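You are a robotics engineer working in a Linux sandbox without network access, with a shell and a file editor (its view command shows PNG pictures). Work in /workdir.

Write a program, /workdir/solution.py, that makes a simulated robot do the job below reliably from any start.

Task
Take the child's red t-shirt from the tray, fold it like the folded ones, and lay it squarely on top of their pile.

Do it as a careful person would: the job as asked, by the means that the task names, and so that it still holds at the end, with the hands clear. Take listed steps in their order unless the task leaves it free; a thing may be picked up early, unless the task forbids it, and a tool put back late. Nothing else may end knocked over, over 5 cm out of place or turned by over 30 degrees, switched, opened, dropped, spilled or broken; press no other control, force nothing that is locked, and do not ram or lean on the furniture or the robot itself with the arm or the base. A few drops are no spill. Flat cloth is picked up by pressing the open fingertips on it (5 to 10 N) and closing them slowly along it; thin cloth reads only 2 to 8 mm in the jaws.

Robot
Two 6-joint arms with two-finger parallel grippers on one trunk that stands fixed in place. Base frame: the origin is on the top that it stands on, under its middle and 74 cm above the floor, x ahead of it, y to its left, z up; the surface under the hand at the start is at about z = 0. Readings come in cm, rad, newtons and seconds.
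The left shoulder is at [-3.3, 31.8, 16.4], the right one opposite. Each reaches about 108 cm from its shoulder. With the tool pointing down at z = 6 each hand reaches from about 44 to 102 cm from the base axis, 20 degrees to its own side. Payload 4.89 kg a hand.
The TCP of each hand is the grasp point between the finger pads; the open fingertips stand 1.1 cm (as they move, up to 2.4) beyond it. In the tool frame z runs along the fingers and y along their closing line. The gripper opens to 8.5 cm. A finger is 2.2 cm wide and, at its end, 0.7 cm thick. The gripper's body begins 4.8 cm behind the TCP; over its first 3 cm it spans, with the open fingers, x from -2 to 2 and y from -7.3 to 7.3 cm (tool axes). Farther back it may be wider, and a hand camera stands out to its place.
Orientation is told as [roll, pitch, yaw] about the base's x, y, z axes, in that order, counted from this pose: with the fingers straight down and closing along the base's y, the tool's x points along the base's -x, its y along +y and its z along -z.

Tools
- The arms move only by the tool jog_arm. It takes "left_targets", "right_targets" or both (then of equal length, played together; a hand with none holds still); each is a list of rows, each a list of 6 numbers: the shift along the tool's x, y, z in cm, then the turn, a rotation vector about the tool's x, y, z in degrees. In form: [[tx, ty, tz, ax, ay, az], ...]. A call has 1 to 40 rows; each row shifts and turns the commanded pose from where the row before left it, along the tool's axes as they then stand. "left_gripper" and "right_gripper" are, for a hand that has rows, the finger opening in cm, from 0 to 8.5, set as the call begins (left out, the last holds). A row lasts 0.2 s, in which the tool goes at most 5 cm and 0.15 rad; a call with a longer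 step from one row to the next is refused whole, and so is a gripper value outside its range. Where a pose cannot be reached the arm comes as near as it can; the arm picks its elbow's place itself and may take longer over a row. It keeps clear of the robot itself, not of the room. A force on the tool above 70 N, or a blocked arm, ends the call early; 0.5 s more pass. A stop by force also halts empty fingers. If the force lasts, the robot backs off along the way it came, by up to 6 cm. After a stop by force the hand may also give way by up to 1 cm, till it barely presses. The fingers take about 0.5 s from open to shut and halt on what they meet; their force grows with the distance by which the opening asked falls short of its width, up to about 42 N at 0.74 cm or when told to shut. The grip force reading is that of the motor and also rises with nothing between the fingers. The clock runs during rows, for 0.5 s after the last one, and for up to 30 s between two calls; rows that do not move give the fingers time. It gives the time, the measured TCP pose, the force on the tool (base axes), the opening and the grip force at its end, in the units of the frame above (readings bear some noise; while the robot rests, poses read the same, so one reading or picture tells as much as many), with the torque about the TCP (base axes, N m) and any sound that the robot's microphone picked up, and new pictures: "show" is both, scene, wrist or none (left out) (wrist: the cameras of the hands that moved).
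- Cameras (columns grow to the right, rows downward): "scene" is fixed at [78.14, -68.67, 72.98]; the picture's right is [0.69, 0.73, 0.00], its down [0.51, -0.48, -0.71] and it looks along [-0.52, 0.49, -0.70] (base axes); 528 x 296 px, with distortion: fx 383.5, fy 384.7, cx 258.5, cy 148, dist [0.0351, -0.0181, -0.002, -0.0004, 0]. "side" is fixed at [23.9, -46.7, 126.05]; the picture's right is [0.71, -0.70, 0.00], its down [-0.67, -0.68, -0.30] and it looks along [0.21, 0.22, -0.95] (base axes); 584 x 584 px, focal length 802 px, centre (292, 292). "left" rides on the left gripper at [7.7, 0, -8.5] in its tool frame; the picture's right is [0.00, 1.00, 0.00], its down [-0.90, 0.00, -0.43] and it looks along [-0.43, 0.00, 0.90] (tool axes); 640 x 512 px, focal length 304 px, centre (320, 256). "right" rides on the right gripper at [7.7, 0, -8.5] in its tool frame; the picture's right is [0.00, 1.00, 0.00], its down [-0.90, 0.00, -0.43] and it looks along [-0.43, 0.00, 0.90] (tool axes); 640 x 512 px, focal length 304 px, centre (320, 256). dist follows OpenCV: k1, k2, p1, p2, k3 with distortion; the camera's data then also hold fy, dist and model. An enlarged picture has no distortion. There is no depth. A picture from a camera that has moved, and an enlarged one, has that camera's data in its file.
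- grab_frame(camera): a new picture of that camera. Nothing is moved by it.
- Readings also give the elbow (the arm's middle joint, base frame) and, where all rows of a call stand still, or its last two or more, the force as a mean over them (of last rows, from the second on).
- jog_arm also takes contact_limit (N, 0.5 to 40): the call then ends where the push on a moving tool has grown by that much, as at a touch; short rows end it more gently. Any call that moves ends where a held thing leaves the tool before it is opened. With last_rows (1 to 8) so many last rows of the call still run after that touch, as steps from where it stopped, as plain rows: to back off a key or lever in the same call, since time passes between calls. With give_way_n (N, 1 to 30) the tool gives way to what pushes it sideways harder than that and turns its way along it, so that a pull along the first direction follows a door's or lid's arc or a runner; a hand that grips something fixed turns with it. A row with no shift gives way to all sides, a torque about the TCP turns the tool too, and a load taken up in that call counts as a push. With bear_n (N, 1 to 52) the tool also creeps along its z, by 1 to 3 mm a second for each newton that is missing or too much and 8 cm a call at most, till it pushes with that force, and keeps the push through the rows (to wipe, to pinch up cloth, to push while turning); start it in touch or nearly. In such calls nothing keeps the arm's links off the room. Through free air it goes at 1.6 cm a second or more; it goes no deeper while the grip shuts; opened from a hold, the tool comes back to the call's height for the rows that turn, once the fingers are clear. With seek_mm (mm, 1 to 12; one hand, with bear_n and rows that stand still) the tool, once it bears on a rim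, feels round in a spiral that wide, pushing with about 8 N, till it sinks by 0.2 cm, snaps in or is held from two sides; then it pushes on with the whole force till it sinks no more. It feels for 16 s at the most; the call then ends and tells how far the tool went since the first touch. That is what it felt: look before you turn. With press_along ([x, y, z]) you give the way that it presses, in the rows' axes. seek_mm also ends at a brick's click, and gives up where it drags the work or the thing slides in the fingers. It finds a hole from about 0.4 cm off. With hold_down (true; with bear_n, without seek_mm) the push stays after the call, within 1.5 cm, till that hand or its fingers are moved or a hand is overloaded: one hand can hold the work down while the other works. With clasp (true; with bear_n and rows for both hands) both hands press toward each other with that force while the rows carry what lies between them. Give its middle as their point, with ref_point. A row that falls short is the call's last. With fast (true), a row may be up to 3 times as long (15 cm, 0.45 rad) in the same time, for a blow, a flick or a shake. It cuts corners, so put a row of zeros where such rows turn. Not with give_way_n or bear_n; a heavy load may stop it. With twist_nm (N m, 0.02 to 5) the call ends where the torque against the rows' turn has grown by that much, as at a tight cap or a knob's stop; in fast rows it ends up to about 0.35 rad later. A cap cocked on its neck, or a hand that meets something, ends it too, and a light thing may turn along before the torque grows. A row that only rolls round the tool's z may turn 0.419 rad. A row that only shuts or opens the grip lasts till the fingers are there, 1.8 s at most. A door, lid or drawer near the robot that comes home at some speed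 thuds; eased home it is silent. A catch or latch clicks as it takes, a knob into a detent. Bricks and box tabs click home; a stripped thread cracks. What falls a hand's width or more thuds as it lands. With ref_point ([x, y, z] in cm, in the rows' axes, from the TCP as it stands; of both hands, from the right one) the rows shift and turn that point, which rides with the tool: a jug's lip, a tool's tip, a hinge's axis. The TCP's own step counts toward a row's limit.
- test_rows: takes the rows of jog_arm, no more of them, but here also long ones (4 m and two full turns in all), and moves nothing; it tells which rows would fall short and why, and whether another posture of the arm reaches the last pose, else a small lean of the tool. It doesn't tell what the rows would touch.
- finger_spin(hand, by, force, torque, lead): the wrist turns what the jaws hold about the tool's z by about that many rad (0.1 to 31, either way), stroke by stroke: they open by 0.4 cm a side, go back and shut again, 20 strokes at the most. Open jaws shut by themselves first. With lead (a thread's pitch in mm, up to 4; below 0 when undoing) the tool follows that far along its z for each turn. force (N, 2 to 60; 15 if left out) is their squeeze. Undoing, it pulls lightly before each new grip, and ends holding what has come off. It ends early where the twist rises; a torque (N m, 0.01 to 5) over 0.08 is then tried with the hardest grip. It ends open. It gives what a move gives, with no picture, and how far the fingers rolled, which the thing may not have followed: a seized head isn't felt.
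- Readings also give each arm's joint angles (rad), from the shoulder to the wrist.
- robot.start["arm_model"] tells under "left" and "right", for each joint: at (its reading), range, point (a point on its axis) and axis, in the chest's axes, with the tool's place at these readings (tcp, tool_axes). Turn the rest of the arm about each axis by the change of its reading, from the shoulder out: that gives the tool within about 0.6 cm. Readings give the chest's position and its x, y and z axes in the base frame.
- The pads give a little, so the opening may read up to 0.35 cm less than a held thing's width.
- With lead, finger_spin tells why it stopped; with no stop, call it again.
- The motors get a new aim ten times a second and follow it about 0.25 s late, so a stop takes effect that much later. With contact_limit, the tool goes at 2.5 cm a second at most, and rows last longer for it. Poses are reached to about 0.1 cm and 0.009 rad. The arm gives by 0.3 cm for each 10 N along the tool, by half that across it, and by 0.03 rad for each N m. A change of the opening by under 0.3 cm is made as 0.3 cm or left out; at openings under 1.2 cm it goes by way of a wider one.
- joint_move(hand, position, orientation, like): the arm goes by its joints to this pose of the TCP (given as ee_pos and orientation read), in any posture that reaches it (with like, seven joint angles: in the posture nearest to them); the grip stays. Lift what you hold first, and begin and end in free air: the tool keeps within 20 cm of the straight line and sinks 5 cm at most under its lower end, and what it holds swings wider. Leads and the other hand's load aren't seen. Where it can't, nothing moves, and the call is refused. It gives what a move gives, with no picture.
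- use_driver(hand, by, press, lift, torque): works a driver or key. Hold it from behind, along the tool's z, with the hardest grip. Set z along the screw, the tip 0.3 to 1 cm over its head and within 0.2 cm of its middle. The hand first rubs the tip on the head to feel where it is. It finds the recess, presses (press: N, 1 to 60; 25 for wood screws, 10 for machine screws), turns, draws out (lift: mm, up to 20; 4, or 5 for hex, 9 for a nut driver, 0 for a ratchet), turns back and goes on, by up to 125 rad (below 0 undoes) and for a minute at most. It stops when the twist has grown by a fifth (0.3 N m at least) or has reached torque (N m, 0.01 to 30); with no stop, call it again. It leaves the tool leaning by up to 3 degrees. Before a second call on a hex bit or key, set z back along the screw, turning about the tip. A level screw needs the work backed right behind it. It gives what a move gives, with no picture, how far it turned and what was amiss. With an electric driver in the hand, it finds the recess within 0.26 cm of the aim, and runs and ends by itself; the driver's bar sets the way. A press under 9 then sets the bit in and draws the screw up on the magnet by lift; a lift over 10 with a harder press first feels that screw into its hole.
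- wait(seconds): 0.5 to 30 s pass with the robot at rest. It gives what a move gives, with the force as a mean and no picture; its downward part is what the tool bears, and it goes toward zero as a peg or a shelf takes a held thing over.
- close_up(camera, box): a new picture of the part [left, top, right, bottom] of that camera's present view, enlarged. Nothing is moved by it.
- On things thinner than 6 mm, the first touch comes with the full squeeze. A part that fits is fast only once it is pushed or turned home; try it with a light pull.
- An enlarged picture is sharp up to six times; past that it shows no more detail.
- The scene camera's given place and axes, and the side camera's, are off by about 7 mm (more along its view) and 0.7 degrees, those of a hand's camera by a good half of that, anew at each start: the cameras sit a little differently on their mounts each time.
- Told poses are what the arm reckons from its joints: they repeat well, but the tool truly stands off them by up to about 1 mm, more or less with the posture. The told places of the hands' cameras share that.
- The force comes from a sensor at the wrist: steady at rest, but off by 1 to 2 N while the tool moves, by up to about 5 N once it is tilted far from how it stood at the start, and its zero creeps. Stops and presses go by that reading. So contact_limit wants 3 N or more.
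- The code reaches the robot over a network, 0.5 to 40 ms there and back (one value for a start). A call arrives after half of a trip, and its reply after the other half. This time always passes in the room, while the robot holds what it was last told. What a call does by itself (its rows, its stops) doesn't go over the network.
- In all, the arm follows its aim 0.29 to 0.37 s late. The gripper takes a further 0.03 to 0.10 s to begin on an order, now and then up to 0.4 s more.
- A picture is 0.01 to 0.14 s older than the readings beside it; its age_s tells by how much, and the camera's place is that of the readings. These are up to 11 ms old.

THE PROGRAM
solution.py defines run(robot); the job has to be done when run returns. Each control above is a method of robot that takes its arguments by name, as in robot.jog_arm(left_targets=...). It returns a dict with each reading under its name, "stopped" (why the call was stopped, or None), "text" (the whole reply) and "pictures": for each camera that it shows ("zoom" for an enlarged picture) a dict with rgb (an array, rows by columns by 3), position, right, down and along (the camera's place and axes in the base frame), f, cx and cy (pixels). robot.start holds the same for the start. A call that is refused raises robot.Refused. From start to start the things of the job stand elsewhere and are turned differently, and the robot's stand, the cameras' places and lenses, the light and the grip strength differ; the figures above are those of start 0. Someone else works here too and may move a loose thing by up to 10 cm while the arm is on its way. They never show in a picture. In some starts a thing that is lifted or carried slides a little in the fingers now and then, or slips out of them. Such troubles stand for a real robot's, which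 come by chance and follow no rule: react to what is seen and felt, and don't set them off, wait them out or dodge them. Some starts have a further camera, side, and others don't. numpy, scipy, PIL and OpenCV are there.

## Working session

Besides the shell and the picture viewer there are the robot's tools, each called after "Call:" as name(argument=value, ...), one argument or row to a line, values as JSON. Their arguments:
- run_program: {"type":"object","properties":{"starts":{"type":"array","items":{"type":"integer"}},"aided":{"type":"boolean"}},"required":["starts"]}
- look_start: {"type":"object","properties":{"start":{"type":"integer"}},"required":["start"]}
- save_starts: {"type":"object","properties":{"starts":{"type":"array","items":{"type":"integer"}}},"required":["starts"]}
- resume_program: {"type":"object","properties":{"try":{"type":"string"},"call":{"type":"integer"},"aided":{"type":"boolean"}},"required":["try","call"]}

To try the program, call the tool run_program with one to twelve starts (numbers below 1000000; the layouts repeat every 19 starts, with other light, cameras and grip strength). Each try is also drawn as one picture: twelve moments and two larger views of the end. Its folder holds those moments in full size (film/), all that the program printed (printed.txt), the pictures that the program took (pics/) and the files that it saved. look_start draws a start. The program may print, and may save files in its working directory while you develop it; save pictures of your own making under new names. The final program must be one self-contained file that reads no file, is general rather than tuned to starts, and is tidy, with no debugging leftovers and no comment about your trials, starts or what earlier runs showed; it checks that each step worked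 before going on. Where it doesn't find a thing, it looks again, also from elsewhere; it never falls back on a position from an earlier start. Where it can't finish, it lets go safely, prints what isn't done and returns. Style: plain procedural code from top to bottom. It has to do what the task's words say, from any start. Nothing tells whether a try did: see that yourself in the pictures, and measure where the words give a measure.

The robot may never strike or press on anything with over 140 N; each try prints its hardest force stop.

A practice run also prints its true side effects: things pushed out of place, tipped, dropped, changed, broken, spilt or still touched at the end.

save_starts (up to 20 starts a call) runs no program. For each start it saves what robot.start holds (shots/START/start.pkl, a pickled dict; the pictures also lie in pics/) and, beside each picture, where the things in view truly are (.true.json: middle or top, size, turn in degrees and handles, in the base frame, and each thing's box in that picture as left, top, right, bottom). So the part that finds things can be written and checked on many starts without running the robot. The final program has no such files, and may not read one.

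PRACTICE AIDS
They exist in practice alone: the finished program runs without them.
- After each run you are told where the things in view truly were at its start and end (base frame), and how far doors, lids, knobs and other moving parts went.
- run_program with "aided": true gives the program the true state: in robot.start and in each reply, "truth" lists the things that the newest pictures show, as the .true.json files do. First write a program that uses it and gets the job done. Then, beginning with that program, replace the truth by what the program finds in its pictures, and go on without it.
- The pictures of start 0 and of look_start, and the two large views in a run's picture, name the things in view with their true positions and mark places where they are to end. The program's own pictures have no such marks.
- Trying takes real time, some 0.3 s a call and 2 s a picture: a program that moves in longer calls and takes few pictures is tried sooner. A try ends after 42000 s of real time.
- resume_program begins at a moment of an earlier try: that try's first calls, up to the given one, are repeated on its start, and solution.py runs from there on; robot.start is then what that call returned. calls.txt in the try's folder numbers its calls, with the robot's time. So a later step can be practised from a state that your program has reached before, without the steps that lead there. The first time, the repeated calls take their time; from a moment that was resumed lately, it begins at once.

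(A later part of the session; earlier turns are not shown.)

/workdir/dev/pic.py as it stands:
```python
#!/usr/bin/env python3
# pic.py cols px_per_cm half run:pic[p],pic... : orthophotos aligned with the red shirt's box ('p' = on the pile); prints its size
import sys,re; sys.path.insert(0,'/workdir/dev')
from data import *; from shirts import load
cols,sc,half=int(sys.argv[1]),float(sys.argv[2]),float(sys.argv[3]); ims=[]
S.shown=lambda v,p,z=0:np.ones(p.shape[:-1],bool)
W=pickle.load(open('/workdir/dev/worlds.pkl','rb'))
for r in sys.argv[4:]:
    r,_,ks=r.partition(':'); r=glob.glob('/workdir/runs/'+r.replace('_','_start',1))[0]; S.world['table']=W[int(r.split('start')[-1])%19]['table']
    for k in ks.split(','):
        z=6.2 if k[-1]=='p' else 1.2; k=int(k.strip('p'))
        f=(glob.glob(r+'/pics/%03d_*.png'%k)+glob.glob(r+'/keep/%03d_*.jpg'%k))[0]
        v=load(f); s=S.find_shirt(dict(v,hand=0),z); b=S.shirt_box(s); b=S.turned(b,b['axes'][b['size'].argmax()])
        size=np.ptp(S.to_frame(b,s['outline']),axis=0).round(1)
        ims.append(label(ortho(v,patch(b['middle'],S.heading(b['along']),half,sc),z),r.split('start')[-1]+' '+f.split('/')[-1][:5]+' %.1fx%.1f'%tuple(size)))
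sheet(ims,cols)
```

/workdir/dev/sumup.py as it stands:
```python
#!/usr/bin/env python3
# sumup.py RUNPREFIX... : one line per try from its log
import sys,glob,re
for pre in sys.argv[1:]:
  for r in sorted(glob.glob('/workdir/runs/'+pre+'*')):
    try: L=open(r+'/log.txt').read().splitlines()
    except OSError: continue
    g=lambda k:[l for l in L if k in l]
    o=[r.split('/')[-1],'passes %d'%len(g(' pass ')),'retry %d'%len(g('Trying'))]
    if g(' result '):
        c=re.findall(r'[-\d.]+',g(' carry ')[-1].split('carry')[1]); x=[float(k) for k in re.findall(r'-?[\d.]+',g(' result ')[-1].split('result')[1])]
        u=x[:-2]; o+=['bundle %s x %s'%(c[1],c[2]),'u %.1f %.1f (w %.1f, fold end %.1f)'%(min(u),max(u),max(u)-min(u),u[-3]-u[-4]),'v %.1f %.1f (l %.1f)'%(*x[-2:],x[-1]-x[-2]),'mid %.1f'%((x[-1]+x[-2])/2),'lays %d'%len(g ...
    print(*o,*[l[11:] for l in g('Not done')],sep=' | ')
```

```bash
cd /workdir; python dev/sumup.py 042; for n in 708 721; do echo == $n; grep -v "option\|apart\|hover\|folding\|pull\|drag\|press\|slid \|expected\|board" runs/042_start$n/log.txt | cut -c1-200 | awk '{print} /Starting over/{exit}'; done
```

```text
042_start705 | passes 11 | retry 4 | bundle 23.6 x 17.5 | u -9.9 9.8 (w 19.7, fold end 17.5) | v -11.6 11.0 (l 22.6) | mid -0.3 | lays 2
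042_start708 | passes 15 | retry 3 | bundle 22.6 x 17.5 | u -9.4 9.1 (w 18.5, fold end 17.3) | v -12.8 11.1 (l 23.9) | mid -0.9 | lays 2
042_start709 | passes 1 | retry 0
042_start712 | passes 2 | retry 0 | bundle 24. x 18. | u -10.2 10.0 (w 20.2, fold end 18.8) | v -12.0 11.3 (l 23.3) | mid -0.3 | lays 1
042_start714 | passes 1 | retry 0
042_start716 | passes 3 | retry 0 | bundle 22.2 x 16.5 | u -8.8 9.4 (w 18.2, fold end 16.3) | v -12.1 9.6 (l 21.7) | mid -1.2 | lays 1
042_start719 | passes 9 | retry 5 | bundle 23.9 x 17. | u -8.9 10.3 (w 19.2, fold end 18.2) | v -11.3 11.8 (l 23.1) | mid 0.2 | lays 1 | 8 Not done: laying the shirt neatly on the pile, because the hands have no way to the pile.
042_start720 | passes 2 | retry 0 | bundle 22.1 x 18. | u -9.6 10.7 (w 20.3, fold end 18.1) | v -12.5 10.1 (l 22.6) | mid -1.2 | lays 1
042_start721 | passes 21 | retry 10 | bundle 22.5 x 18. | u -12.1 10.4 (w 22.5, fold end 17.4) | v -11.6 11.0 (l 22.6) | mid -0.3 | lays 1 | 7 Not done: spreading the shirt, folding it and laying it on the pile, because the shirt would not lie flat.
== 708
 13.9   31    calibrate left [0.  0.8] 0.97
 31.3   62    calibrate right [-0.5 -0.2] 0.93
 44.3   90    pile (array([20.8, 15.8]), array([22.8 , 19.15]), np.float64(67.0))
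 47.5   97    hem? (0.9, None)
 47.5 1793    planned 158.4
 47.5 1793 pass sleeves 1 [[57.5, -26.1], [76.8, -31.2]] sleeves 1 [ 46. -22.] -60 area 288.125
 97.4 1969    pinch [('left', 0.43, [57.6, -26.0, 3.1], 0), ('right', 0.35, [77.5, -31.4, 3.2], 15)]
118.5 2279    hem? (np.float64(0.9556495562699273), array([-0.5      ,  0.8660254]))
118.5 2282    planned 112.7
118.5 2282 pass hem 1 [[22.9, -7.0], [48.6, 5.8]] hem 1 [52.  0.] 40 area 992.25
142.6 2370    pinch [('left', 0.32, [23.1, -7.0, 2.6], 1), ('right', 0.27, [48.6, 5.8, 2.6], 0)]
159.0 2530    flat? [43.8 32. ] [4.3 5. ] [-2.  -0.8] 0.8 1405.8125
159.0 2531    neck [58, 66, 81, 54, 44, 71, 97, 63, 32, 25, 30, 33, 30, 21, 19, 18, 22, 27, 28, 25, 20, 23, 30, 26, 30, 38, 27, 17, 25, 35, 39, 30, 24, 18, 23, 28]
159.0 2532 fold [21.3 -3.6] [ 31.1 -16. ] ['left'] 1.0
174.6 2623    pinch [('left', 0.35, [21.3, -3.6, 2.8], 0)]
183.0 2701    sides 1 sleeve 8.9 -14.1/8.6 -20.2/8.4 -20.1/8.2 -15.7/8.4 -15.7/9.9 -15.9/13.3 -15.5/12.6 v -0.0 43.3
183.0 2701 fold [41.1  7.3] [47.3  1.4] ['left'] 1.2
191.7 2747    pinch [('left', 0.24, [41.2, 7.2, 2.6], 0)]
199.3 2808    sides 1 hem 9.4 -14.1/8.6 -20.2/8.4 -20.2/8.3 -15.7/8.7 -15.7/8.9 -15.8/9.0 -15.2/9.0 v 0.1 43.5
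199.3 2808 fold [ 42.4 -32.9] [ 29.1 -16.5] ['left'] 1.0
212.4 2891    pinch [('left', 0.41, [42.4, -32.9, 2.8], 0)]
220.8 2977    sides -1 sleeve 8.9 -8.4/8.5 -9.1/8.4 -8.7/8.2 -8.9/8.6 -9.7/8.9 -10.7/9.1 -11.1/9.0 v -0.2 43.3
220.8 2977 fold [58.2 -8.7] [54.5 -4.6] ['left'] 1.3
229.6 3042    pinch [('left', 0.49, [58.3, -8.7, 2.7], 0)]
236.8 3128    sides -1 hem 9.4 -8.4/8.4 -8.9/8.3 -8.7/8.3 -8.7/8.7 -8.1/8.9 -7.3/9.0 -6.7/8.9 v -0.2 43.4
236.8 3129 fold [ 22.3 -24.8] [53.4 -0.1] ['left', 'right'] 53.4
249.7 3183    pinch [('left', 0.35, [53.5, -1.3, 2.6], 0)]
257.2 3248 fold [ 27.2 -20.9] [59.3  3. ] ['left', 'right'] 19.9
276.6 3381    pinch [('left', 0.27, [23.2, -15.5, 2.8], 0), ('right', 0.41, [31.3, -26.3, 2.8], 1)]
288.0 3534    box 22.4 19.5 -8.9/8.2 -9.4/9.5 -10.3/9.8 -11.1/10.0 -11.7/9.8 -9.2/9.5 -9.2/9.3 v -11.7 11.2
288.0 3534    neat? [23.  21.5] 0.856
292.2 3543    pile (array([21.1, 15.3]), array([22.8 , 19.15]), np.float64(66.0))
292.2 3550 carry 52.2 [22.4 19.5]
312.2 3698    pinch [('left', 0.68, [41.0, -1.9, 3.2], 0), ('right', 0.73, [51.0, -14.3, 3.4], 0)]
341.3 4157    result -8.9/11.1 -9.4/12.0 -9.9/11.7 -10.3/11.3 -10.1/10.6 -8.4/9.7 -8.5/9.6 v -10.6 10.8
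341.3 4157    box 21.3 21.0 -9.8/10.2 -10.3/11.0 -10.6/10.9 -10.9/10.6 -10.7/9.9 -8.9/9.3 -8.9/9.1 v -11.0 10.6
341.3 4157    neat? [21.4 22.2] 0.888
341.3 4157 Starting over, because the folded shirt is not shaped like the others.
== 721
 14.1   36    calibrate left [0. 0.] 0.96
 31.3   71    calibrate right [-0.3 -0.2] 0.89
 44.3   98    pile (array([16.2, 20.7]), array([22.8, 18.9]), np.float64(44.0))
 47.3  104    hem? (0.9, None)
 47.3 1546    planned 278.1
 47.3 1546 pass sleeves 1 [[50.2, -16.4], [68.0, -24.7]] sleeves -1 [ 16. -36.] -160 area 281.3125
 97.1 1708    pinch [('left', 0.44, [68.0, -24.7, 3.0], 0), ('right', 0.36, [49.7, -16.1, 3.0], 15)]
134.3 2064    hem? (np.float64(0.9926128852386564), array([0.95105652, 0.30901699]))
134.3 2067    planned 224.4
134.3 2067 pass hem 1 [[32.8, -15.8], [42.3, -41.0]] hem 1 [ 36. -42.] -60 area 942.875
154.7 2200    pinch [('left', 0.32, [32.8, -15.8, 2.6], 1), ('right', 0.32, [42.3, -41.0, 2.6], 0)]
181.1 2406    flat? [43.9 32.5] [2.9 5.1] [-1.7 -2.3] 1.2 1378.3125
181.1 2407    neck [36, 36, 29, 33, 48, 46, 48, 102, 111, 62, 37, 34, 28, 21, 19, 23, 23, 19, 24, 26, 24, 20, 20, 23, 24, 28, 35, 34, 40, 44, 37, 35, 36, 30, 22, 23]
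181.1 2408 fold [ 38.6 -11.1] [ 23.9 -19.4] ['left'] 1.0
196.4 2469    pinch [('left', 0.44, [38.6, -11.1, 2.8], 0)]
205.8 2566    sides 1 sleeve 8.8 -13.8/9.1 -20.1/8.6 -20.4/8.5 -16.0/8.7 -15.8/11.4 -15.5/14.7 -15.1/12.9 v 0.0 43.6
205.8 2567 fold [ 45.8 -32.8] [ 40.8 -37.2] ['left'] 4.3
215.5 2641    pinch [('left', 0.32, [45.9, -32.9, 2.6], 1)]
222.9 2711    sides 1 hem 9.3 -14.2/9.1 -20.5/8.7 -20.3/8.6 -15.9/8.8 -15.4/8.4 -15.0/9.0 -14.4/9.3 v 0.1 43.8
222.9 2711 fold [  5.4 -28.6] [ 25.  -16.4] ['left'] 18.1
235.1 2777    pinch [('left', 0.36, [5.0, -28.1, 2.8], 15)]
243.2 2867    sides -1 sleeve 8.6 -7.8/9.2 -8.2/8.7 -8.1/8.6 -8.8/8.7 -12.5/8.8 -15.0/9.5 -8.7/10.2 v 0.0 43.2
243.2 2868 fold [ 22.5 -44.9] [ 32.9 -42. ] ['right'] 75.8
262.1 2940    pinch [('right', 0.32, [36.7, -41.8, 2.6], 0)]
271.5 3009    sides -1 hem 8.9 -7.5/9.2 -7.8/8.7 -7.7/8.5 -9.0/8.6 -12.4/9.1 -14.7/10.7 -10.2/11.6 v 0.3 42.8
271.5 3009 fold [ 28.1 -52.5] [ 38.1 -50.1] ['right'] 6.1
280.7 3070    pinch [('right', 0.27, [28.3, -53.1, 2.7], 15)]
288.5 3156    sides -1 hem 8.9 -7.4/9.3 -7.9/8.8 -8.0/8.4 -8.4/8.5 -8.7/8.9 -9.4/10.5 -9.5/11.0 v 0.3 43.4
288.5 3157 fold [ 21.6 -17.1] [ 42.4 -50.9] ['left', 'right'] 47.1
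316.0 3369    pinch [('left', 0.36, [28.0, -13.2, 2.8], 15), ('right', 0.76, [16.3, -20.4, 2.9], 15)]
327.3 3535    box 22.5 18.0 -7.9/8.0 -7.7/8.2 -12.0/8.9 -11.3/8.8 -10.2/9.0 -8.7/9.0 -8.3/9.3 v -11.7 11.1
327.3 3535    neat? [22.8 21.2] 0.826
330.7 3542    pile (array([16.1, 20.7]), array([22.8, 18.9]), np.float64(43.0))
330.7 3567    slide [ 18.2 -18.5] 31.7
366.5 3645    slide [2.7 1.2] -8.4
382.3 3689    slide [ 0.5 -0. ] -0.7
382.3 3691    pile (array([34.2,  2.5]), array([22.55, 18.65]), np.float64(75.0))
382.3 3694 carry 38.2 [22.5 18. ]
412.7 3956    pinch [('left', 0.8, [40.8, -32.2, 3.3], 15), ('right', 0.71, [28.4, -39.4, 3.4], 15)]
431.8 4331    result -9.6/9.7 -9.0/10.4 -12.1/10.2 -11.4/9.7 -10.4/9.4 -8.2/9.2 -7.6/9.4 v -11.6 11.0
431.8 4331    box 22.5 20.0 -9.9/9.7 -9.5/10.1 -11.5/10.2 -11.6/9.9 -10.2/9.8 -8.7/9.6 -6.8/10.1 v -11.8 10.8
431.8 4331    neat? [22.5 22.8] 0.832
431.8 4331    slide [-17.7  18.5] -32.4
459.2 4439    slide [-3.8  3.2] 5.3
482.8 4512    slide [-0.8  0.5] -0.8
482.8 4512 Starting over, because the folded shirt is not shaped like the others.
```

```bash
cd /workdir; for n in 708 721 716 720 712; do echo $n $(ls runs/042_start$n/keep/*.jpg | xargs -n1 basename | sed 's/.jpg//; s/_left/l/; s/_right/r/' | head -42 | tr '\n' ' '); done; for n in 719 721 708 705; do echo == $n; grep -v "option\|apart\|hover\|folding\|pull\|drag\|press\|slid \|expected\|board\|neck\|planned\|sides\|pinch" runs/042_start$n/log.txt | cut -c1-150 | sed 's/np.float64//; s/array//g'| awk '/Starting over/{p=1} p' | grep -v "hem? (0.9, None)" | head -75; done
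```

```text
708 004l 007l 012r 015r 017r 020l 022l 025r 030l 050r 055l 068l 073l 084l 086l 096l 099l 109l 111l 121l 124l 134l 137l 149r 151l 155l 170l 172r 174l 176l 180l 193r 197l 211l 215l 234l 239l 242l 254l 257l 269l 273l
721 004l 007l 012r 015r 017r 020l 022l 025r 030l 054r 056r 060l 074l 076r 081l 092l 094l 104l 106l 117l 121r 131r 133r 136r 146r 150l 161l 163l 164l 176r 186r 187r 191l 205l 216l 227r 229r 231l 234l 238l 251l 253l
716 004l 007l 012r 015r 017r 020l 023l 026r 028l 031r 036l 056l 063l 075l 079l 092l 097l 107l 109l 119l 121l 131l 136r 146r 151l 162l 164l 166l 179l 188l 199l 209l 211l 216l 229l 241l 250l 261l 270l 280l
720 004l 007l 012r 015r 017r 020l 022l 025r 029l 050r 053r 057l 070r 075r 085r 091l 101l 103l 113l 115l 125l 129l 140l 142l 145l 148l 162l
712 004l 007l 012r 015r 017r 020l 022l 024r 029l 049r 053l 065r 068r 073l 083l 085l 096l 098l 108l 110l 120l 124l 136r 138l 142l 155l
== 719
643.2 5577 Starting over, because INJECTED.
675.5 5700 Trying again, because the hands have no way to spread the shirt from where it lies.
709.7 5816 Trying again, because the hands have no way to spread the shirt from where it lies.
743.0 5936 Trying again, because the hands have no way to spread the shirt from where it lies.
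775.5 5993 pass sleeves 0 [[-30.4, 51.0], [-10.4, 52.9]] None 0 [-50.  26.] 150 area 390.4375
822.3 6435 pass sleeves 1 [[-27.0, 28.9], [-38.3, -0.0]] sleeves 1 [-18.   8.] 0 area 429.5625
874.4 6953 Trying again, because the hands have no way to spread the shirt from where it lies.
909.2 7064 Trying again, because the hands have no way to spread the shirt from where it lies.
941.7 7133 pass sleeves 1 [[-18.3, 27.4], [-19.6, -10.6]] sleeves 1 [-18.   8.] 0 area 668.5625
984.8 7576 pass hem 1 [[-25.2, -12.9], [-37.2, 13.2]] hem -1 [-52.  20.] 155 area 729.375
1022.2 8051    flat? [39.9 30.5] [5.4 9.3] [-1.7 -0.9] 1.5 1237.875
1022.2 8052    hem? ((0.9537772268036423), ([0.20791169, 0.9781476 ]))
1022.2 8074 pass hem 1 [[-45.7, 33.0], [-20.5, 27.2]] hem -1 [-52.  20.] 155 area 1237.875
1077.1 8509    flat? [41.5 31.5] [2.2 3.4] [-4.8 -2.7] 2.4 1232.5625
1077.1 8522 pass hem 1 [[-32.0, -8.7], [-57.1, 10.0]] hem -1 [-52.  20.] 155 area 1232.5625
1122.0 9122    flat? [42.1 30.5] [3.7 8.8] [-2.4 -4.5] 0.4 1299.75
1122.0 9123 fold [-58.4   6.2] [-44.9   1.8] ['right'] 1.0
1150.9 9373 fold [-46.7  31.6] [-39.7  29. ] ['left'] 4.2
1189.2 9646 fold [-21.5  -2.6] [-48.1   6. ] ['right'] 15.0
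1225.0 9880 fold [-24.1  23.3] [-30.8  26.2] ['left'] 4.2
1261.4 10111 fold [-45.6  -5.8] [-32.5  32.6] ['left', 'right'] 175.6
1302.1 10635    box 23.0 17.0 -3.7/8.4 -6.8/8.0 -7.8/8.4 -8.3/8.9 -8.8/9.1 -8.5/9.0 -8.4/8.3 v -12.5 11.1
1302.1 10635    neat? [23.2 18.2] 0.831
1304.9 10642    pile (([-20. ,  50.9]), ([22.8 , 18.65]), (49.0))
1304.9 10642 Traceback (most recent call last):
  File "solution.py", line 1751, in run
    fold_and_stack(shirt)
    ~~~~~~~~~~~~~~^^^^^^^
  File "solution.py", line 1727, in fold_and_stack
    deliver(shirt, box)
    ~~~~~~~^^^^^^^^^^^^
  File "solution.py", line 1699, in deliver
    put_on_pile(shirt, box)
    ~~~~~~~~~~~^^^^^^^^^^^^
  File "solution.py", line 1672, in put_on_pile
    raise Setback("the hands have no way to the pile")
<run_path>.Setback: the hands have no way to the pile

1307.7 10648 Not done: laying the shirt neatly on the pile, because the hands have no way to the pile.
== 721
482.8 4512 Starting over, because the folded shirt is not shaped like the others.
498.7 4795 pass sleeves 1 [[18.7, 32.5], [15.0, 8.5]] sleeves 1 [ 14. -32.] -120 area 418.9375
576.0 5585 Trying again, because the hands have no way to spread the shirt from where it lies.
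596.3 5769 pass hem 1 [[37.9, -26.3], [28.6, -38.2]] hem 1 [ 36. -42.] -60 area 623.5625
639.1 6291    REACH ['right hand out of reach, approached as far as the arm can: row 34 (row 34: the arm would meet the other arm; short by 1.0 cm and
640.0 6303    REACH ['right hand out of reach, approached as far as the arm can: row 1 (row 1: the arm would meet the other arm; short by 2.0 cm and 0
640.8 6314    REACH ['right hand out of reach, approached as far as the arm can: row 1 (row 1: the arm would meet the other arm; short by 3.8 cm and 0
641.7 6324    REACH ['right hand out of reach, approached as far as the arm can: row 1 (row 1: the arm would meet the other arm; short by 2.2 cm and 0
641.7 6324 Trying again, because the left hand did not get where it was to go (out of reach).
642.6 6335    REACH ['right hand out of reach, approached as far as the arm can: row 1 (row 1: the arm would meet the other arm; short by 2.3 cm and 0
643.4 6346    REACH ['left hand out of reach, approached as far as the arm can: row 1 (row 1: the arm would meet the other arm; short by 1.4 cm and 0.
663.2 6756 pass sleeves 1 [[34.9, -24.9], [18.5, -40.7]] relay -1 [38. -6.] -80 area 397.625
733.4 7483 pass sleeves 1 [[15.8, -10.2], [55.6, -3.9]] sleeves -1 [ 16. -36.] -160 area 550.5625
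811.2 8083 pass hem 1 [[30.0, -23.9], [32.7, -36.2]] hem 1 [ 36. -42.] -60 area 637.625
858.2 8544 pass hem 1 [[38.2, -19.7], [47.4, -36.3]] hem 1 [ 36. -42.] -60 area 695.0625
890.2 9175    STOP stopped in row 28 (right hand): the held thing left the tool; the commanded pose is now the measured one
890.2 9175 Trying again, because the left hand did not get where it was to go (stopped in row 28 (right hand): the held thing left the tool; the comma
912.1 9751 pass sleeves 1 [[29.0, -6.1], [39.3, -19.9]] sleeves 1 [ 14. -32.] -120 area 292.125
969.8 10593    STOP stopped in row 3 (left hand): the held thing left the tool; the commanded pose is now the measured one
969.8 10593 Trying again, because the cloth slipped from the fingers.
989.8 10991 pass sleeves 1 [[22.1, -13.4], [41.1, -25.2]] sleeves -1 [ 16. -36.] -160 area 375.8125
1079.9 11969 pass hem 1 [[35.3, -21.3], [36.4, -53.0]] hem 1 [ 36. -42.] -60 area 981.6875
1119.8 12674 Trying again, because the left hand did not get where it was to go (out of reach).
1133.8 12889    flat? [44.2 31. ] [7.  9.6] [-4. -6.] 1.8 1332.75
1133.8 12889    hem? ((0.9633079589626364), ([-0.80901699, -0.58778525]))
1133.8 12889 Trying again, because the hands have no way to spread the shirt from where it lies.
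1148.0 13085    flat? [40.8 31. ] [ 5.  10.7] [ -2.2 -13.7] 10.3 1225.3125
1148.0 13132 pass sleeves 1 [[33.0, -8.5], [48.1, -36.7]] sleeves 1 [ 14. -32.] -120 area 1225.3125
1209.3 14070    STOP stopped in row 15 (right hand): the held thing left the tool; the commanded pose is now the measured one
1209.3 14070 Trying again, because the left hand did not get where it was to go (stopped in row 15 (right hand): the held thing left the tool; the com
1233.7 14681 pass sleeves 1 [[29.8, -6.9], [42.4, -11.7]] sleeves -1 [24.  6.] 140 area 263.3125
1300.5 15230 pass hem 1 [[40.3, 17.3], [29.9, -4.8]] hem 1 [ 36. -42.] -60 area 478.625
1342.6 15630    flat? [38. 28.] [2.5 1.6] [ -2.7 -11.1] 7.5 964.9375
1342.6 15630    hem? ((0.9113511909008782), ([ 0.40673664, -0.91354546]))
1342.6 15632 pass hem 1 [[47.4, -35.3], [24.4, -48.4]] hem 1 [ 36. -42.] -60 area 964.9375
1383.7 16000    flat? [39.  29.5] [1.7 1.4] [ -2. -12.] 7.0 1006.6875
1383.7 16000    hem? ((0.9696607853241673), ([ 0.5      , -0.8660254]))
1383.7 16002 pass hem 1 [[47.3, -35.3], [23.6, -49.1]] hem 1 [ 36. -42.] -60 area 1006.6875
1424.2 16336 pass hem 1 [[37.5, -18.8], [47.6, -35.4]] hem 1 [ 36. -42.] -60 area 910.0
1457.6 16670    REACH ['left hand out of reach, approached as far as the arm can: row 29 (row 29: the arm would meet the other arm; short by 1.3 cm an
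1466.6 16933 pass sleeves 1 [[17.3, -7.3], [31.4, -47.4]] relay -1 [38. -6.] -80 area 952.25
1531.6 17431 pass sleeves 1 [[17.2, -8.7], [58.1, 0.1]] sleeves -1 [ 16. -36.] -160 area 555.0625
1606.7 17882 pass hem 1 [[29.2, -19.3], [41.4, -34.3]] hem 1 [ 36. -42.] -60 area 780.4375
1637.4 18265    REACH ['left hand out of reach, approached as far as the arm can: row 27 (row 27: the arm would meet the other arm; short by 0.4 cm an
1646.8 18387    flat? [45.7 26.5] [0.9 1.9] [-6.4 -0.9] 3.8 1036.75
1646.8 18387    hem? ((0.9433281552749508), ([-0.80901699,  0.58778525]))
1646.8 18398 Trying again, because the hands have no way to spread the shirt from where it lies.
1662.7 18439    flat? [45.7 26.5] [0.8 2. ] [-6.2 -0.9] 3.9 1036.6875
1662.7 18439    hem? ((0.9691332632347847), ([-0.8660254,  0.5      ]))
1662.7 18451 Trying again, because the hands have no way to spread the shirt from where it lies.
1677.1 18487    flat? [45.5 26.5] [0.9 1.8] [-6.4 -0.9] 3.8 1036.0625
1677.1 18488    hem? ((0.9597911449508949), ([-0.8660254,  0.5      ]))
1677.1 18498 Trying again, because the hands have no way to spread the shirt from where it lies.
1690.5 18530    flat? [45.7 26.5] [1.  1.8] [-6.4 -0.9] 3.8 1036.3125
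1690.5 18530    hem? ((0.9708062298290857), ([-0.8660254,  0.5      ]))
1690.5 18759 pass sleeves 0 [[10.1, -22.3], [42.6, -30.4]] sleeves -1 [ 16. -32.] -170 area 1036.3125
1756.8 19109 Traceback (most recent call last):
  File "solution.py", line 1751, in run
    fold_and_stack(shirt)
    ~~~~~~~~~~~~~~^^^^^^^
  File "solution.py", line 1722, in fold_and_stack
    shirt, body = spread_shirt(shirt)
                  ~~~~~~~~~~~~^^^^^^^
  File "solution.py", line 1539, in spread_shirt
    raise Setback("the shirt would not lie flat")
<run_path>.Setback: the shirt would not lie flat

== 708
341.3 4157 Starting over, because the folded shirt is not shaped like the others.
354.1 4191 pass sleeves 1 [[9.5, 12.3], [31.5, 20.9]] sleeves -1 [ 20. -38.] -150 area 423.4375
385.7 4603    STOP stopped in row 2 (left hand): the held thing left the tool; the commanded pose is now the measured one
385.7 4603 Trying again, because the cloth slipped from the fingers.
399.1 4853 pass sleeves 1 [[9.1, 19.3], [23.7, 0.3]] sleeves 1 [ 22. -32.] -110 area 334.4375
435.1 5427    STOP stopped in row 3 (left hand): the held thing left the tool; the commanded pose is now the measured one
435.1 5427 Trying again, because the cloth slipped from the fingers.
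448.2 5672 pass sleeves 1 [[18.6, 2.3], [13.4, -3.7]] sleeves 1 [ 22. -32.] -110 area 207.3125
511.1 6363    REACH ["right hand out of reach, approached as far as the arm can: row 27 (row 27: the arm would meet the robot's body; short by 0.3 cm 
512.0 6381    REACH ["right hand out of reach, approached as far as the arm can: row 1 (row 1: the arm would meet the robot's body; short by 0.6 cm an
518.0 6479 Trying again, because the hands have no way to spread the shirt from where it lies.
553.5 6541 pass hem 1 [[37.0, -15.2], [30.3, -36.7]] hem 1 [52.  0.] 40 area 647.9375
588.9 6922    flat? [39.7 26.5] [5.  6.6] [-6.5 -7. ] 2.9 1074.25
588.9 6927 pass sleeves 1 [[43.6, 11.4], [33.1, -27.5]] sleeves 1 [ 22. -32.] -110 area 1074.25
632.6 7369 pass hem 1 [[22.9, -10.4], [35.9, -20.1]] hem 1 [52.  0.] 40 area 738.0
671.4 7836 pass hem 1 [[20.3, -10.1], [47.2, 6.4]] hem 1 [52.  0.] 40 area 1045.4375
707.7 8180 pass sleeves 1 [[21.7, -22.0], [62.0, -10.9]] sleeves -1 [ 20. -38.] -150 area 1120.3125
755.9 8674    hem? ((0.9847359998624386), ([0.80901699, 0.58778525]))
755.9 8677 pass hem 1 [[33.4, -9.0], [45.3, -30.6]] hem 1 [52.  0.] 40 area 1004.4375
794.8 9144    flat? [43.4 29. ] [4.9 4.1] [-1.4 -1.7] 0.9 1268.5
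794.8 9144    hem? ((0.9796578506112676), ([0.74314483, 0.66913061]))
794.8 9147 pass hem 1 [[44.7, 9.2], [62.1, -9.2]] hem 1 [52.  0.] 40 area 1268.5
828.0 9606    flat? [43.7 32. ] [3.4 1.5] [-1.6 -4.8] 3.8 1329.125
828.0 9606    hem? ((0.924839690790745), ([0.66913061, 0.74314483]))
828.0 9610 pass hem 1 [[44.8, 9.0], [61.0, -8.7]] hem 1 [52.  0.] 40 area 1329.125
867.7 9962    flat? [43.8 32.5] [3.2 3.7] [-2.  -6.2] 3.3 1358.5
867.7 9967 pass sleeves 1 [[44.9, -32.1], [20.9, -4.8]] sleeves -1 [ 20. -38.] -150 area 1358.5
907.7 10510    hem? ((0.9782509556620702), ([0.8660254, 0.5      ]))
907.7 10513 pass hem 1 [[33.3, -16.0], [48.3, -39.2]] hem 1 [52.  0.] 40 area 959.0625
940.7 10842    flat? [43.7 32. ] [3.9 3.5] [-2.1 -1. ] 0.6 1395.5625
940.7 10843 fold [16.8 -6.8] [ 28.3 -20.2] ['left'] 1.0
965.8 11034 fold [40.9  8.4] [47.   2.5] ['left'] 1.2
985.9 11174 fold [ 42.3 -32.3] [ 29.9 -18.4] ['left'] 1.0
1003.6 11371 fold [ 57.5 -12.8] [53.7 -4.5] ['left'] 1.2
1025.1 11517 fold [ 23.2 -26.3] [52.1  0.3] None inf
1047.7 11661 fold [ 27.9 -22.3] [57.8  5.4] ['left', 'right'] 23.8
1078.8 12000    box 22.6 17.5 -8.7/6.4 -8.2/8.8 -8.5/9.2 -9.5/8.9 -8.8/8.8 -8.9/8.7 -9.1/7.9 v -11.8 11.0
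1078.8 12000    neat? [22.8 18.8] 0.864
1082.9 12009    pile (([21.5, 18.6]), ([23.05, 18.9 ]), (66.0))
1089.7 12028    slide [-1.  -1.4] 51.2
1111.4 12087    slide [ 1.1 -3.3] 43.8
1124.8 12125    slide [-0.8 -3.2] 38.3
1139.6 12170    slide [ 2.7 -3.7] 30.0
1161.5 12232    slide [-0.6 -4. ] 20.8
1184.1 12293    slide [ 1.5 -1.8] 11.9
1199.9 12341    slide [0.9 1. ] 5.4
1199.9 12342    pile (([17., 16.]), ([23.3 , 18.65]), (113.0))
1199.9 12347 carry 56.2 [22.6 17.5]
1238.1 12921    STOP stopped in row 2 (left hand): the arm was blocked (upper arm on the other arm); the commanded pose is now the measured one
1243.5 13011    result -9.4/7.2 -9.0/7.3 -8.9/8.9 -8.7/8.6 -8.4/8.8 -8.2/9.1 -9.0/8.3 v -12.8 11.1
1243.5 13011    box 23.1 17.0 -8.6/7.8 -8.5/7.8 -8.6/9.3 -8.5/8.7 -8.3/8.7 -8.5/8.9 -9.2/8.3 v -12.1 11.4
1243.5 13011    neat? [23.7 18.3] 0.895
1243.5 13011 The shirt lies on the pile, 23.9 by 18.5 cm and within 1.2 cm of its edges.
1243.5 13011    slide [1.9 2.4] -45.8
1265.9 13088    slide [0.1 2.2] -46.3
1279.2 13157    slide [3.5 3.9] -35.6
1295.0 13251    slide [-2.5  4.2] -20.9
1309.1 13311    slide [-0.2  3.7] -17.1
1321.7 13367    slide [0.2 3.4] -15.6
1336.2 13429    slide [0.6 3. ] -14.0
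1349.2 13520    slide [1.4 1.8] -9.9
1363.7 13610    slide [-0.6  1.1] -4.0
== 705
590.7 5411 Starting over, because INJECTED.
615.8 5462 Trying again, because the hands have no way to spread the shirt from where it lies.
620.7 5472 Trying again, because the hands have no way to spread the shirt from where it lies.
623.5 5478 Trying again, because the hands have no way to spread the shirt from where it lies.
626.0 5487 pass sleeves 0 [[-29.2, 50.0], [-7.6, 50.9]] None 0 [-54.  36.] 135 area 416.8125
674.5 6062 pass sleeves 1 [[-28.9, 30.0], [-50.9, 13.5]] relay 1 [-36.  14.] 70 area 487.75
752.3 6623 pass sleeves 1 [[-55.9, 20.8], [-17.0, 7.1]] sleeves -1 [-48.  28.] 130 area 414.875
820.7 7013 pass hem 1 [[-36.4, 25.0], [-52.6, 11.1]] hem 1 [-22.   2.] -45 area 560.6875
859.5 7471 pass hem 1 [[-19.3, 23.4], [-13.2, 11.6]] hem 1 [-10.   6.] -15 area 876.25
922.7 7891    REACH ["right hand out of reach, approached as far as the arm can: row 12 (row 12: the arm would meet the robot's body; short by 1.6 cm 
923.6 7911    REACH ["right hand out of reach, approached as far as the arm can: row 1 (row 1: the arm would meet the robot's body; short by 1.7 cm an
924.6 7932    REACH ["right hand out of reach, approached as far as the arm can: row 1 (row 1: the arm would meet the robot's body; short by 2.8 cm an
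925.5 7951    REACH ["right hand out of reach, approached as far as the arm can: row 1 (row 1: the arm would meet the robot's body; short by 2.6 cm an
925.5 7951 Trying again, because the left hand did not get where it was to go (out of reach).
926.4 7970    REACH ["right hand out of reach, approached as far as the arm can: row 1 (row 1: the arm would meet the robot's body; short by 2.7 cm an
934.6 8345 pass sleeves 1 [[-37.7, 27.1], [-20.6, -0.4]] relay 1 [-36.  14.] 70 area 721.25
1006.3 9056 pass sleeves 1 [[-55.8, 20.4], [-15.6, 6.7]] sleeves -1 [-48.  28.] 130 area 605.625
1072.6 9649    hem? ((1.0), ([ 0.66913061, -0.74314483]))
1072.6 9651 pass hem 1 [[-19.7, 15.0], [-41.9, -2.4]] hem 1 [-22.   2.] -45 area 1068.6875
1105.6 10045    flat? [44.2 32.5] [4.9 3.2] [-1.3 -1.6] 1.1 1416.6875
1105.6 10046 fold [-30.5  36.4] [-44.5  21.2] ['left'] 1.0
1140.6 10481 fold [-15.2  14.9] [-19.7   7.1] ['left'] 8.6
1157.7 10656 fold [-52.    6.9] [-40.4  19.9] ['left'] 1.0
1183.4 10952 fold [-32.4  -4.6] [-26.    1.4] ['left'] 12.3
1208.4 11115 fold [-51.2  28.8] [-20.2   0.7] ['left', 'right'] 59.9
1253.7 11475    box 23.6 17.5 -7.9/6.8 -8.7/6.9 -8.8/8.0 -8.9/8.6 -9.1/8.8 -8.7/9.0 -8.7/9.0 v -12.6 10.8
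1253.7 11475    neat? [23.5 17.9] 0.893
1256.7 11481    pile (([-18. ,  49.9]), ([23.05, 19.15]), (48.0))
1260.6 11491    slide [-29.6 -20.2] 92.9
1294.0 11596    slide [-10.7 -17.2] 37.5
1309.7 11650    slide [-5.1 -8.3] 9.0
1337.8 11723    slide [-0.3 -3.9] -10.5
1353.3 11771    slide [ 0.5 -0.1] 0.3
1354.7 11775    pile (([-48. ,  30.4]), ([23.05, 18.9 ]), (140.0))
1354.7 11777 carry 29.3 [23.6 17.5]
1402.0 12446    result -9.9/9.3 -9.9/9.8 -9.3/9.7 -9.4/9.8 -9.2/9.3 -8.7/8.8 -8.4/9.2 v -11.6 11.0
1402.0 12446    box 22.4 19.0 -9.9/9.3 -9.8/9.9 -9.4/9.7 -9.5/9.7 -9.4/9.1 -8.8/8.6 -8.5/8.9 v -11.7 11.0
1402.0 12446    neat? [22.7 19.8] 0.909
1402.0 12446 The shirt lies on the pile, 22.7 by 19.8 cm and within 0.5 cm of its edges.
1402.0 12446    slide [30.1 20.1] -92.7
1428.5 12532    slide [27.  12.1] -67.4
1458.8 12667    slide [ 9.7 -0.6] -15.5
1473.6 12731    slide [ 2.3 -0.4] 5.5
1492.9 12919    slide [ 0.5 -0.2] -0.3
```

```bash
cd /workdir; python dev/pic.py 6 5.5 25 042_708:96,109,121,134,149,170p 042_721:104,117,133,146,161,205p 042_716:131,146,162,229p 042_720:140,162p; grep -h " pull " runs/0[34]*/log.txt | grep -v None; for r in runs/039* runs/04[02]*; do grep -B3 -A6 " pull .*\[" $r/log.txt | grep "sides\|box\|pull\|neat" | sed "s|^|${r##*_start} |" | cut -c1-150; done
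```

```text
242.6 3074    pull 87.3 57.1 ['right']
232.4 2842    pull 61.7 49.2 ['left']
232.2 2763    pull 105.1 62.8 ['left']
236.8 3131    pull 53.4 46.3 ['left']
1025.1 11522    pull inf 53.1 ['left']
243.2 2869    pull 75.8 49.1 ['right']
632 242.6 3068    sides -1 hem 10.0 -8.2/7.0 -8.5/7.1 -8.6/7.1 -8.8/7.5 -9.3/7.9 -9.2/7.8 -9.3/8.6 v 0.4 44.2
632 242.6 3074    pull 87.3 57.1 ['right']
632 263.8 3285    pull 24.4 24.4 None
651 232.4 2840    sides -1 hem 9.4 -7.3/9.2 -7.2/9.9 -7.2/8.5 -7.3/8.8 -7.7/9.0 -7.5/8.8 -7.0/8.8 v 0.0 43.9
651 232.4 2842    pull 61.7 49.2 ['left']
651 250.0 3046    pull 16.6 16.6 None
683 232.2 2759    sides 1 hem 9.4 -12.7/9.3 -20.3/9.3 -20.2/9.5 -16.1/9.5 -15.9/9.6 -15.0/9.0 -14.3/9.9 v -0.6 43.9
683 232.2 2763    pull 105.1 62.8 ['left']
683 252.1 2927    sides -1 sleeve 8.4 -10.0/8.8 -20.7/9.3 -21.5/9.9 -14.7/10.1 -15.0/9.7 -15.6/8.4 -16.0/8.5 v 0.3 42.8
683 252.1 2927    pull 6.9 6.9 None
708 236.8 3128    sides -1 hem 9.4 -8.4/8.4 -8.9/8.3 -8.7/8.3 -8.7/8.7 -8.1/8.9 -7.3/9.0 -6.7/8.9 v -0.2 43.4
708 236.8 3131    pull 53.4 46.3 ['left']
708 257.2 3248    pull 19.9 19.9 None
708 1025.1 11516    sides -1 hem 9.3 -7.6/8.2 -7.8/8.6 -7.9/8.9 -8.0/9.2 -7.9/9.3 -8.2/8.9 -8.3/8.7 v 0.1 43.9
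708 1025.1 11522    pull inf 53.1 ['left']
708 1047.7 11661    pull 23.8 23.8 None
721 243.2 2867    sides -1 sleeve 8.6 -7.8/9.2 -8.2/8.7 -8.1/8.6 -8.8/8.7 -12.5/8.8 -15.0/9.5 -8.7/10.2 v 0.0 43.2
721 243.2 2869    pull 75.8 49.1 ['right']
721 271.5 3009    sides -1 hem 8.9 -7.5/9.2 -7.8/8.7 -7.7/8.5 -9.0/8.6 -12.4/9.1 -14.7/10.7 -10.2/11.6 v 0.3 42.8
721 271.5 3009    pull 6.1 6.1 None
```

View /tmp/m.png

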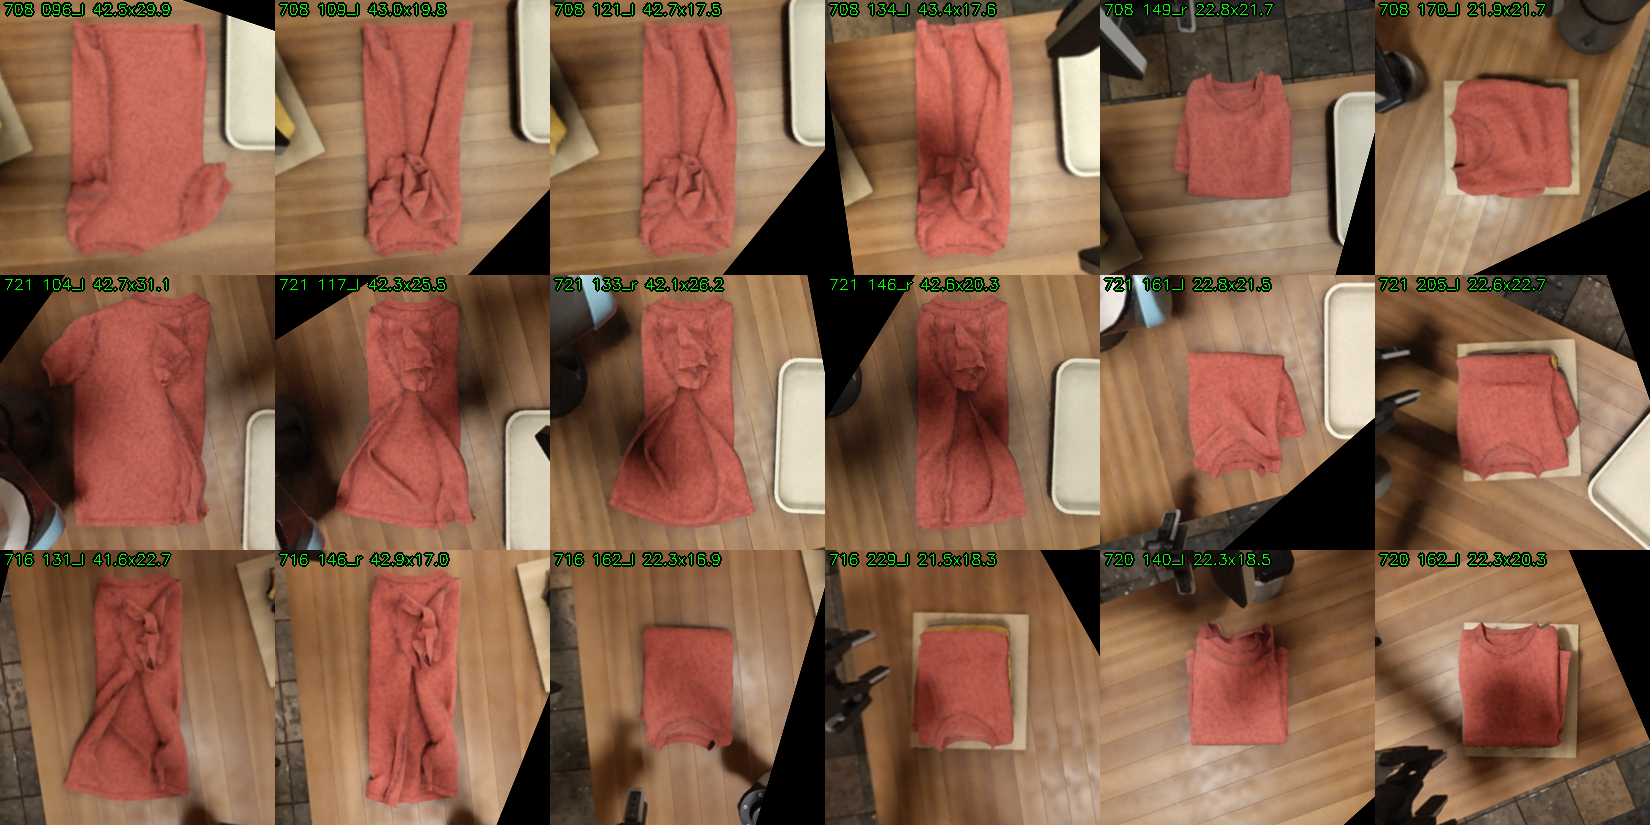

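```bash
cd /workdir; cat > /tmp/w/h1.py <<'E'
import glob,re,numpy as np
def W(l): return np.array([[float(a),float(b)] for a,b in re.findall(r'(-?[\d.]+)/(-?[\d.]+)',l)])
for f in sorted(glob.glob('/workdir/runs/03[5-9]*/log.txt')+glob.glob('/workdir/runs/04*/log.txt')):
    L=open(f).read().splitlines(); d={}; op=None; pull=''
    for l in L:
        if ' pinch ' in l: op=re.findall(r"', ([\d.]+),",l); ln=re.findall(r"\], (\d+)\)",l)
        if ' pull ' in l and 'None' not in l: pull='pull'
        m=re.search(r'sides (-?1) (\w+) ([\d.]+)',l)
        if m:
            if m[1]+m[2]=='1sleeve': d={}
            d[m[1]+m[2]]=W(l),op[0],m[3],ln[0]
        if ' box ' in l and '-1hem' in d and 'box' not in d: d['box']=W(l)
        if ' result ' in l and 'box' in d:
            r=W(l); o=[f.split('start')[1][:3]]
            for s,c in(('1',1),('-1',0)):
                g=lambda k:' '.join('%4.1f'%abs(x) for x in d[k][0][-3:,c])
                o+=['%s >(%4s,%2s) %s > %s B%4.1f R%4.1f'%(g(s+'sleeve'),d[s+'hem'][1],d[s+'hem'][3],g(s+'hem'),g('-1hem') if c else '',abs(d['box'][1:5,1-c]).max(),abs(r[1:5,1-c]).max())]
            print(*o,pull,sep=' | '); d={}; pull=''
E
python /tmp/w/h1.py
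```

```text
553 | 13.4 15.1 14.9 >(0.37, 0)  9.1  8.6  7.8 >  9.3  8.3  7.4 B10.8 R10.3 | 13.6 16.3  9.9 >(0.33, 0)  8.8  8.8  9.0 >  B 9.4 R11.2 | 
554 | 12.5 14.1 14.3 >(0.36, 1)  9.9  9.9  9.5 >  9.6  9.7  9.2 B10.3 R10.1 | 13.8 14.7 15.1 >(0.24,15)  9.3  8.7  8.7 >  B 9.6 R10.8 | 
556 | 11.2 13.7 15.3 >(0.32, 0) 10.0  9.4  9.2 > 10.0  9.2  8.8 B 9.7 R10.3 | 10.8 14.7 10.8 >(0.36, 0)  8.2  8.3  9.6 >  B 9.7 R10.8 | 
557 |  9.5 10.9 12.1 >(0.36, 0)  9.4  8.3  7.5 >  9.1  7.9  6.9 B 9.6 R 9.5 | 11.2 14.2 14.3 >(0.29,15) 10.1  9.4  8.8 >  B 9.6 R10.2 | 
570 |  9.0 13.1 12.2 >(0.23, 0)  8.3  8.2  8.6 >  8.3  8.1  8.4 B 8.7 R 9.2 |  9.9 14.2 13.2 >(0.36, 0)  9.2  8.7  8.2 >  B 8.9 R10.0 | 
572 |  9.1 13.0 11.5 >(0.23, 0)  8.7  7.7  7.9 >  8.6  7.8  7.6 B 9.5 R 9.2 | 12.9 15.3  9.4 >(0.32, 0)  8.6  8.5  8.3 >  B 8.7 R10.5 | 
574 |  9.0 12.9 12.8 >(0.22, 0)  8.6  8.7  9.0 >  8.7  8.7  9.3 B 8.6 R10.3 | 11.1 14.2 11.7 >(0.33, 0)  8.4  8.1  7.5 >  B 8.7 R 9.7 | 
578 |  9.3 11.7 12.8 >(0.23, 0)  9.9  9.6  8.7 >  9.9  9.6  8.6 B 9.6 R 9.2 | 13.2 14.7 11.3 >(0.31, 0)  9.0  9.5  9.8 >  B 9.6 R10.2 | 
584 | 10.8 14.0 14.3 >(0.25, 1)  9.2  8.8  8.1 >  9.3  8.8  7.7 B 9.0 R 8.8 | 11.4 14.4 10.0 >(0.32, 0)  8.1  8.1  8.3 >  B 8.7 R 9.8 | 
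588 |  9.1 13.7 11.9 >(0.24, 0)  8.9  8.9  9.2 >  9.0  9.1  9.5 B 8.9 R10.1 | 11.1 14.7 12.1 >(0.28,30)  8.7  8.3  7.9 >  B 8.9 R 9.1 | 
590 | 13.1 15.8  6.8 >(0.29, 0)  7.7  7.4  7.6 >  8.0  7.3  6.9 B 8.0 R 9.7 | 11.0 13.7  6.4 >(0.35, 0)  7.8  8.5  8.4 >  B 8.0 R10.0 | 
593 |  9.8 13.4 12.3 >(0.27, 0)  8.2  7.9  8.2 >  8.2  7.8  8.0 B 8.7 R11.0 | 11.1 14.7 11.0 >(0.27, 0)  9.0  9.0  8.5 >  B 8.8 R 9.6 | 
598 |  9.6 13.3 13.0 >(0.28, 0)  8.0  7.9  7.9 >  8.0  7.9  7.9 B 8.4 R40.8 | 11.0 15.0 11.0 >(0.32, 0)  8.5  8.5  8.6 >  B 8.3 R24.2 | 
598 | 10.2 14.2 13.0 >(0.24, 0) 10.1  9.3  9.5 >  9.9  9.7  9.2 B 9.1 R 9.8 | 11.2 14.9 11.0 >(0.32, 0)  8.1  7.9  7.2 >  B 8.8 R 8.9 | 
599 |  9.5 12.2 13.4 >(0.28, 0)  9.1  8.5  8.0 >  9.0  8.5  8.1 B 9.4 R 9.5 | 10.8 15.2 11.3 >(0.32, 0)  9.5  9.8  9.6 >  B 9.7 R10.1 | 
609 | 10.8 13.9 14.7 >(0.24, 0)  9.7  9.4  9.2 >  9.6  9.3  8.8 B 8.8 R 9.2 | 12.3 15.4  7.3 >(0.32, 0)  7.9  8.1  8.1 >  B 8.6 R 9.8 | 
613 | 11.2 13.0 14.9 >(0.27, 0) 10.0  9.5  8.6 >  9.8  9.0  7.9 B10.9 R10.1 | 11.1 13.9 14.9 >(0.27, 0)  9.1  8.8  8.5 >  B 9.8 R12.0 | 
614 | 10.5 13.2 11.6 >(0.25, 0)  8.8  8.6  9.4 >  8.7  8.5  8.9 B 9.4 R 9.3 | 10.1 13.7 11.7 >(0.32,15)  8.2  9.0  9.0 >  B 8.7 R10.3 | 
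621 | 11.5 14.4  9.6 >(0.25, 0)  8.8  9.3  9.6 >  8.6  8.7  8.7 B 9.7 R 8.5 | 10.2 13.3 14.8 >(0.36, 1)  8.7  8.2  7.9 >  B 8.9 R 9.6 | 
623 |  9.6 13.7 12.9 >(0.22, 0)  9.7  9.9 10.0 >  9.9  9.6 10.0 B 9.2 R 9.6 | 13.2 15.3 15.0 >(0.33, 0)  9.2  8.3  8.2 >  B 9.4 R 9.6 | 
632 |  8.7 12.4 11.8 >(0.23, 0)  7.8  7.8  8.9 >  7.9  7.8  8.6 B 8.5 R 8.9 | 12.0 14.8  8.9 >(0.27, 0)  9.3  9.2  9.3 >  B 8.7 R10.8 | pull
635 |  8.4 11.5 12.8 >(0.23, 0)  8.8  9.1  9.5 >  8.9  9.1  9.1 B 9.4 R10.2 | 14.0 14.6  6.3 >(0.31, 1)  7.7  8.9  9.4 >  B 9.7 R10.5 | 
645 |  9.7 13.7 11.0 >(0.25, 0)  9.0  8.2  9.1 >  9.1  8.7  8.7 B10.0 R10.6 | 10.6 12.6 13.3 >(0.36,30)  8.8  8.6  8.3 >  B 9.2 R10.2 | 
651 | 10.4 13.6 13.6 >(0.24, 0)  8.9  8.8  8.7 >  9.0  8.8  8.8 B 9.4 R 9.4 |  9.6 12.7  9.0 >(0.36, 0)  7.7  7.5  7.0 >  B 9.2 R10.4 | pull
654 |  9.2 12.6 12.7 >(0.29, 0)  8.6  7.9  9.0 >  8.8  8.4  8.4 B 8.7 R10.7 | 13.0 15.6  8.2 >(0.29,30)  8.7  8.6  8.4 >  B 9.1 R10.0 | 
664 | 11.6 14.0 11.8 >(0.24, 0)  8.7  9.0  9.4 >  8.8  8.7  8.4 B 9.8 R10.3 | 11.2 12.5 13.4 >(0.32,15) 10.2  9.5  8.9 >  B 9.9 R 9.7 | 
627 | 10.4 13.5 14.5 >(0.24, 0)  9.2  9.2  8.5 >  9.1  9.1  8.7 B 8.9 R 8.4 | 10.8 13.2 10.7 >(0.36, 0)  8.3  7.2  7.0 >  B 8.9 R10.1 | 
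629 | 11.7 14.1 14.1 >(0.31, 0)  8.3  7.2  7.6 >  8.5  8.0  7.6 B 8.9 R 9.4 | 10.8 14.1 12.2 >(0.24, 0)  8.8  9.0  9.4 >  B 9.0 R10.2 | 
631 |  8.6 13.4 11.0 >(0.25, 0)  8.3  8.5  8.5 >  8.3  8.4  8.2 B 8.8 R 8.9 | 12.6 15.2 11.2 >(0.25, 0)  9.6  9.2  9.0 >  B 9.2 R10.5 | 
641 | 11.4 14.5 13.7 >(0.29, 0)  9.0  8.7  8.7 >  9.2  8.9  8.3 B 8.5 R 9.3 | 10.8 14.0  9.5 >(0.36, 0)  7.2  7.3  7.7 >  B 8.7 R 9.4 | 
673 |  9.8 14.2 11.0 >(0.25, 0)  8.3  8.1  9.6 >  8.4  8.0  9.4 B 8.9 R12.1 | 11.8 14.5 11.7 >(0.36,15)  8.7  8.4  8.2 >  B 9.3 R 9.0 | Traceback (most recent call last):
  File "/tmp/w/h1.py", line 11, in <module>
    d[m[1]+m[2]]=W(l),op[0],m[3],ln[0]
                      ~~^^^
IndexError: list index out of range
```

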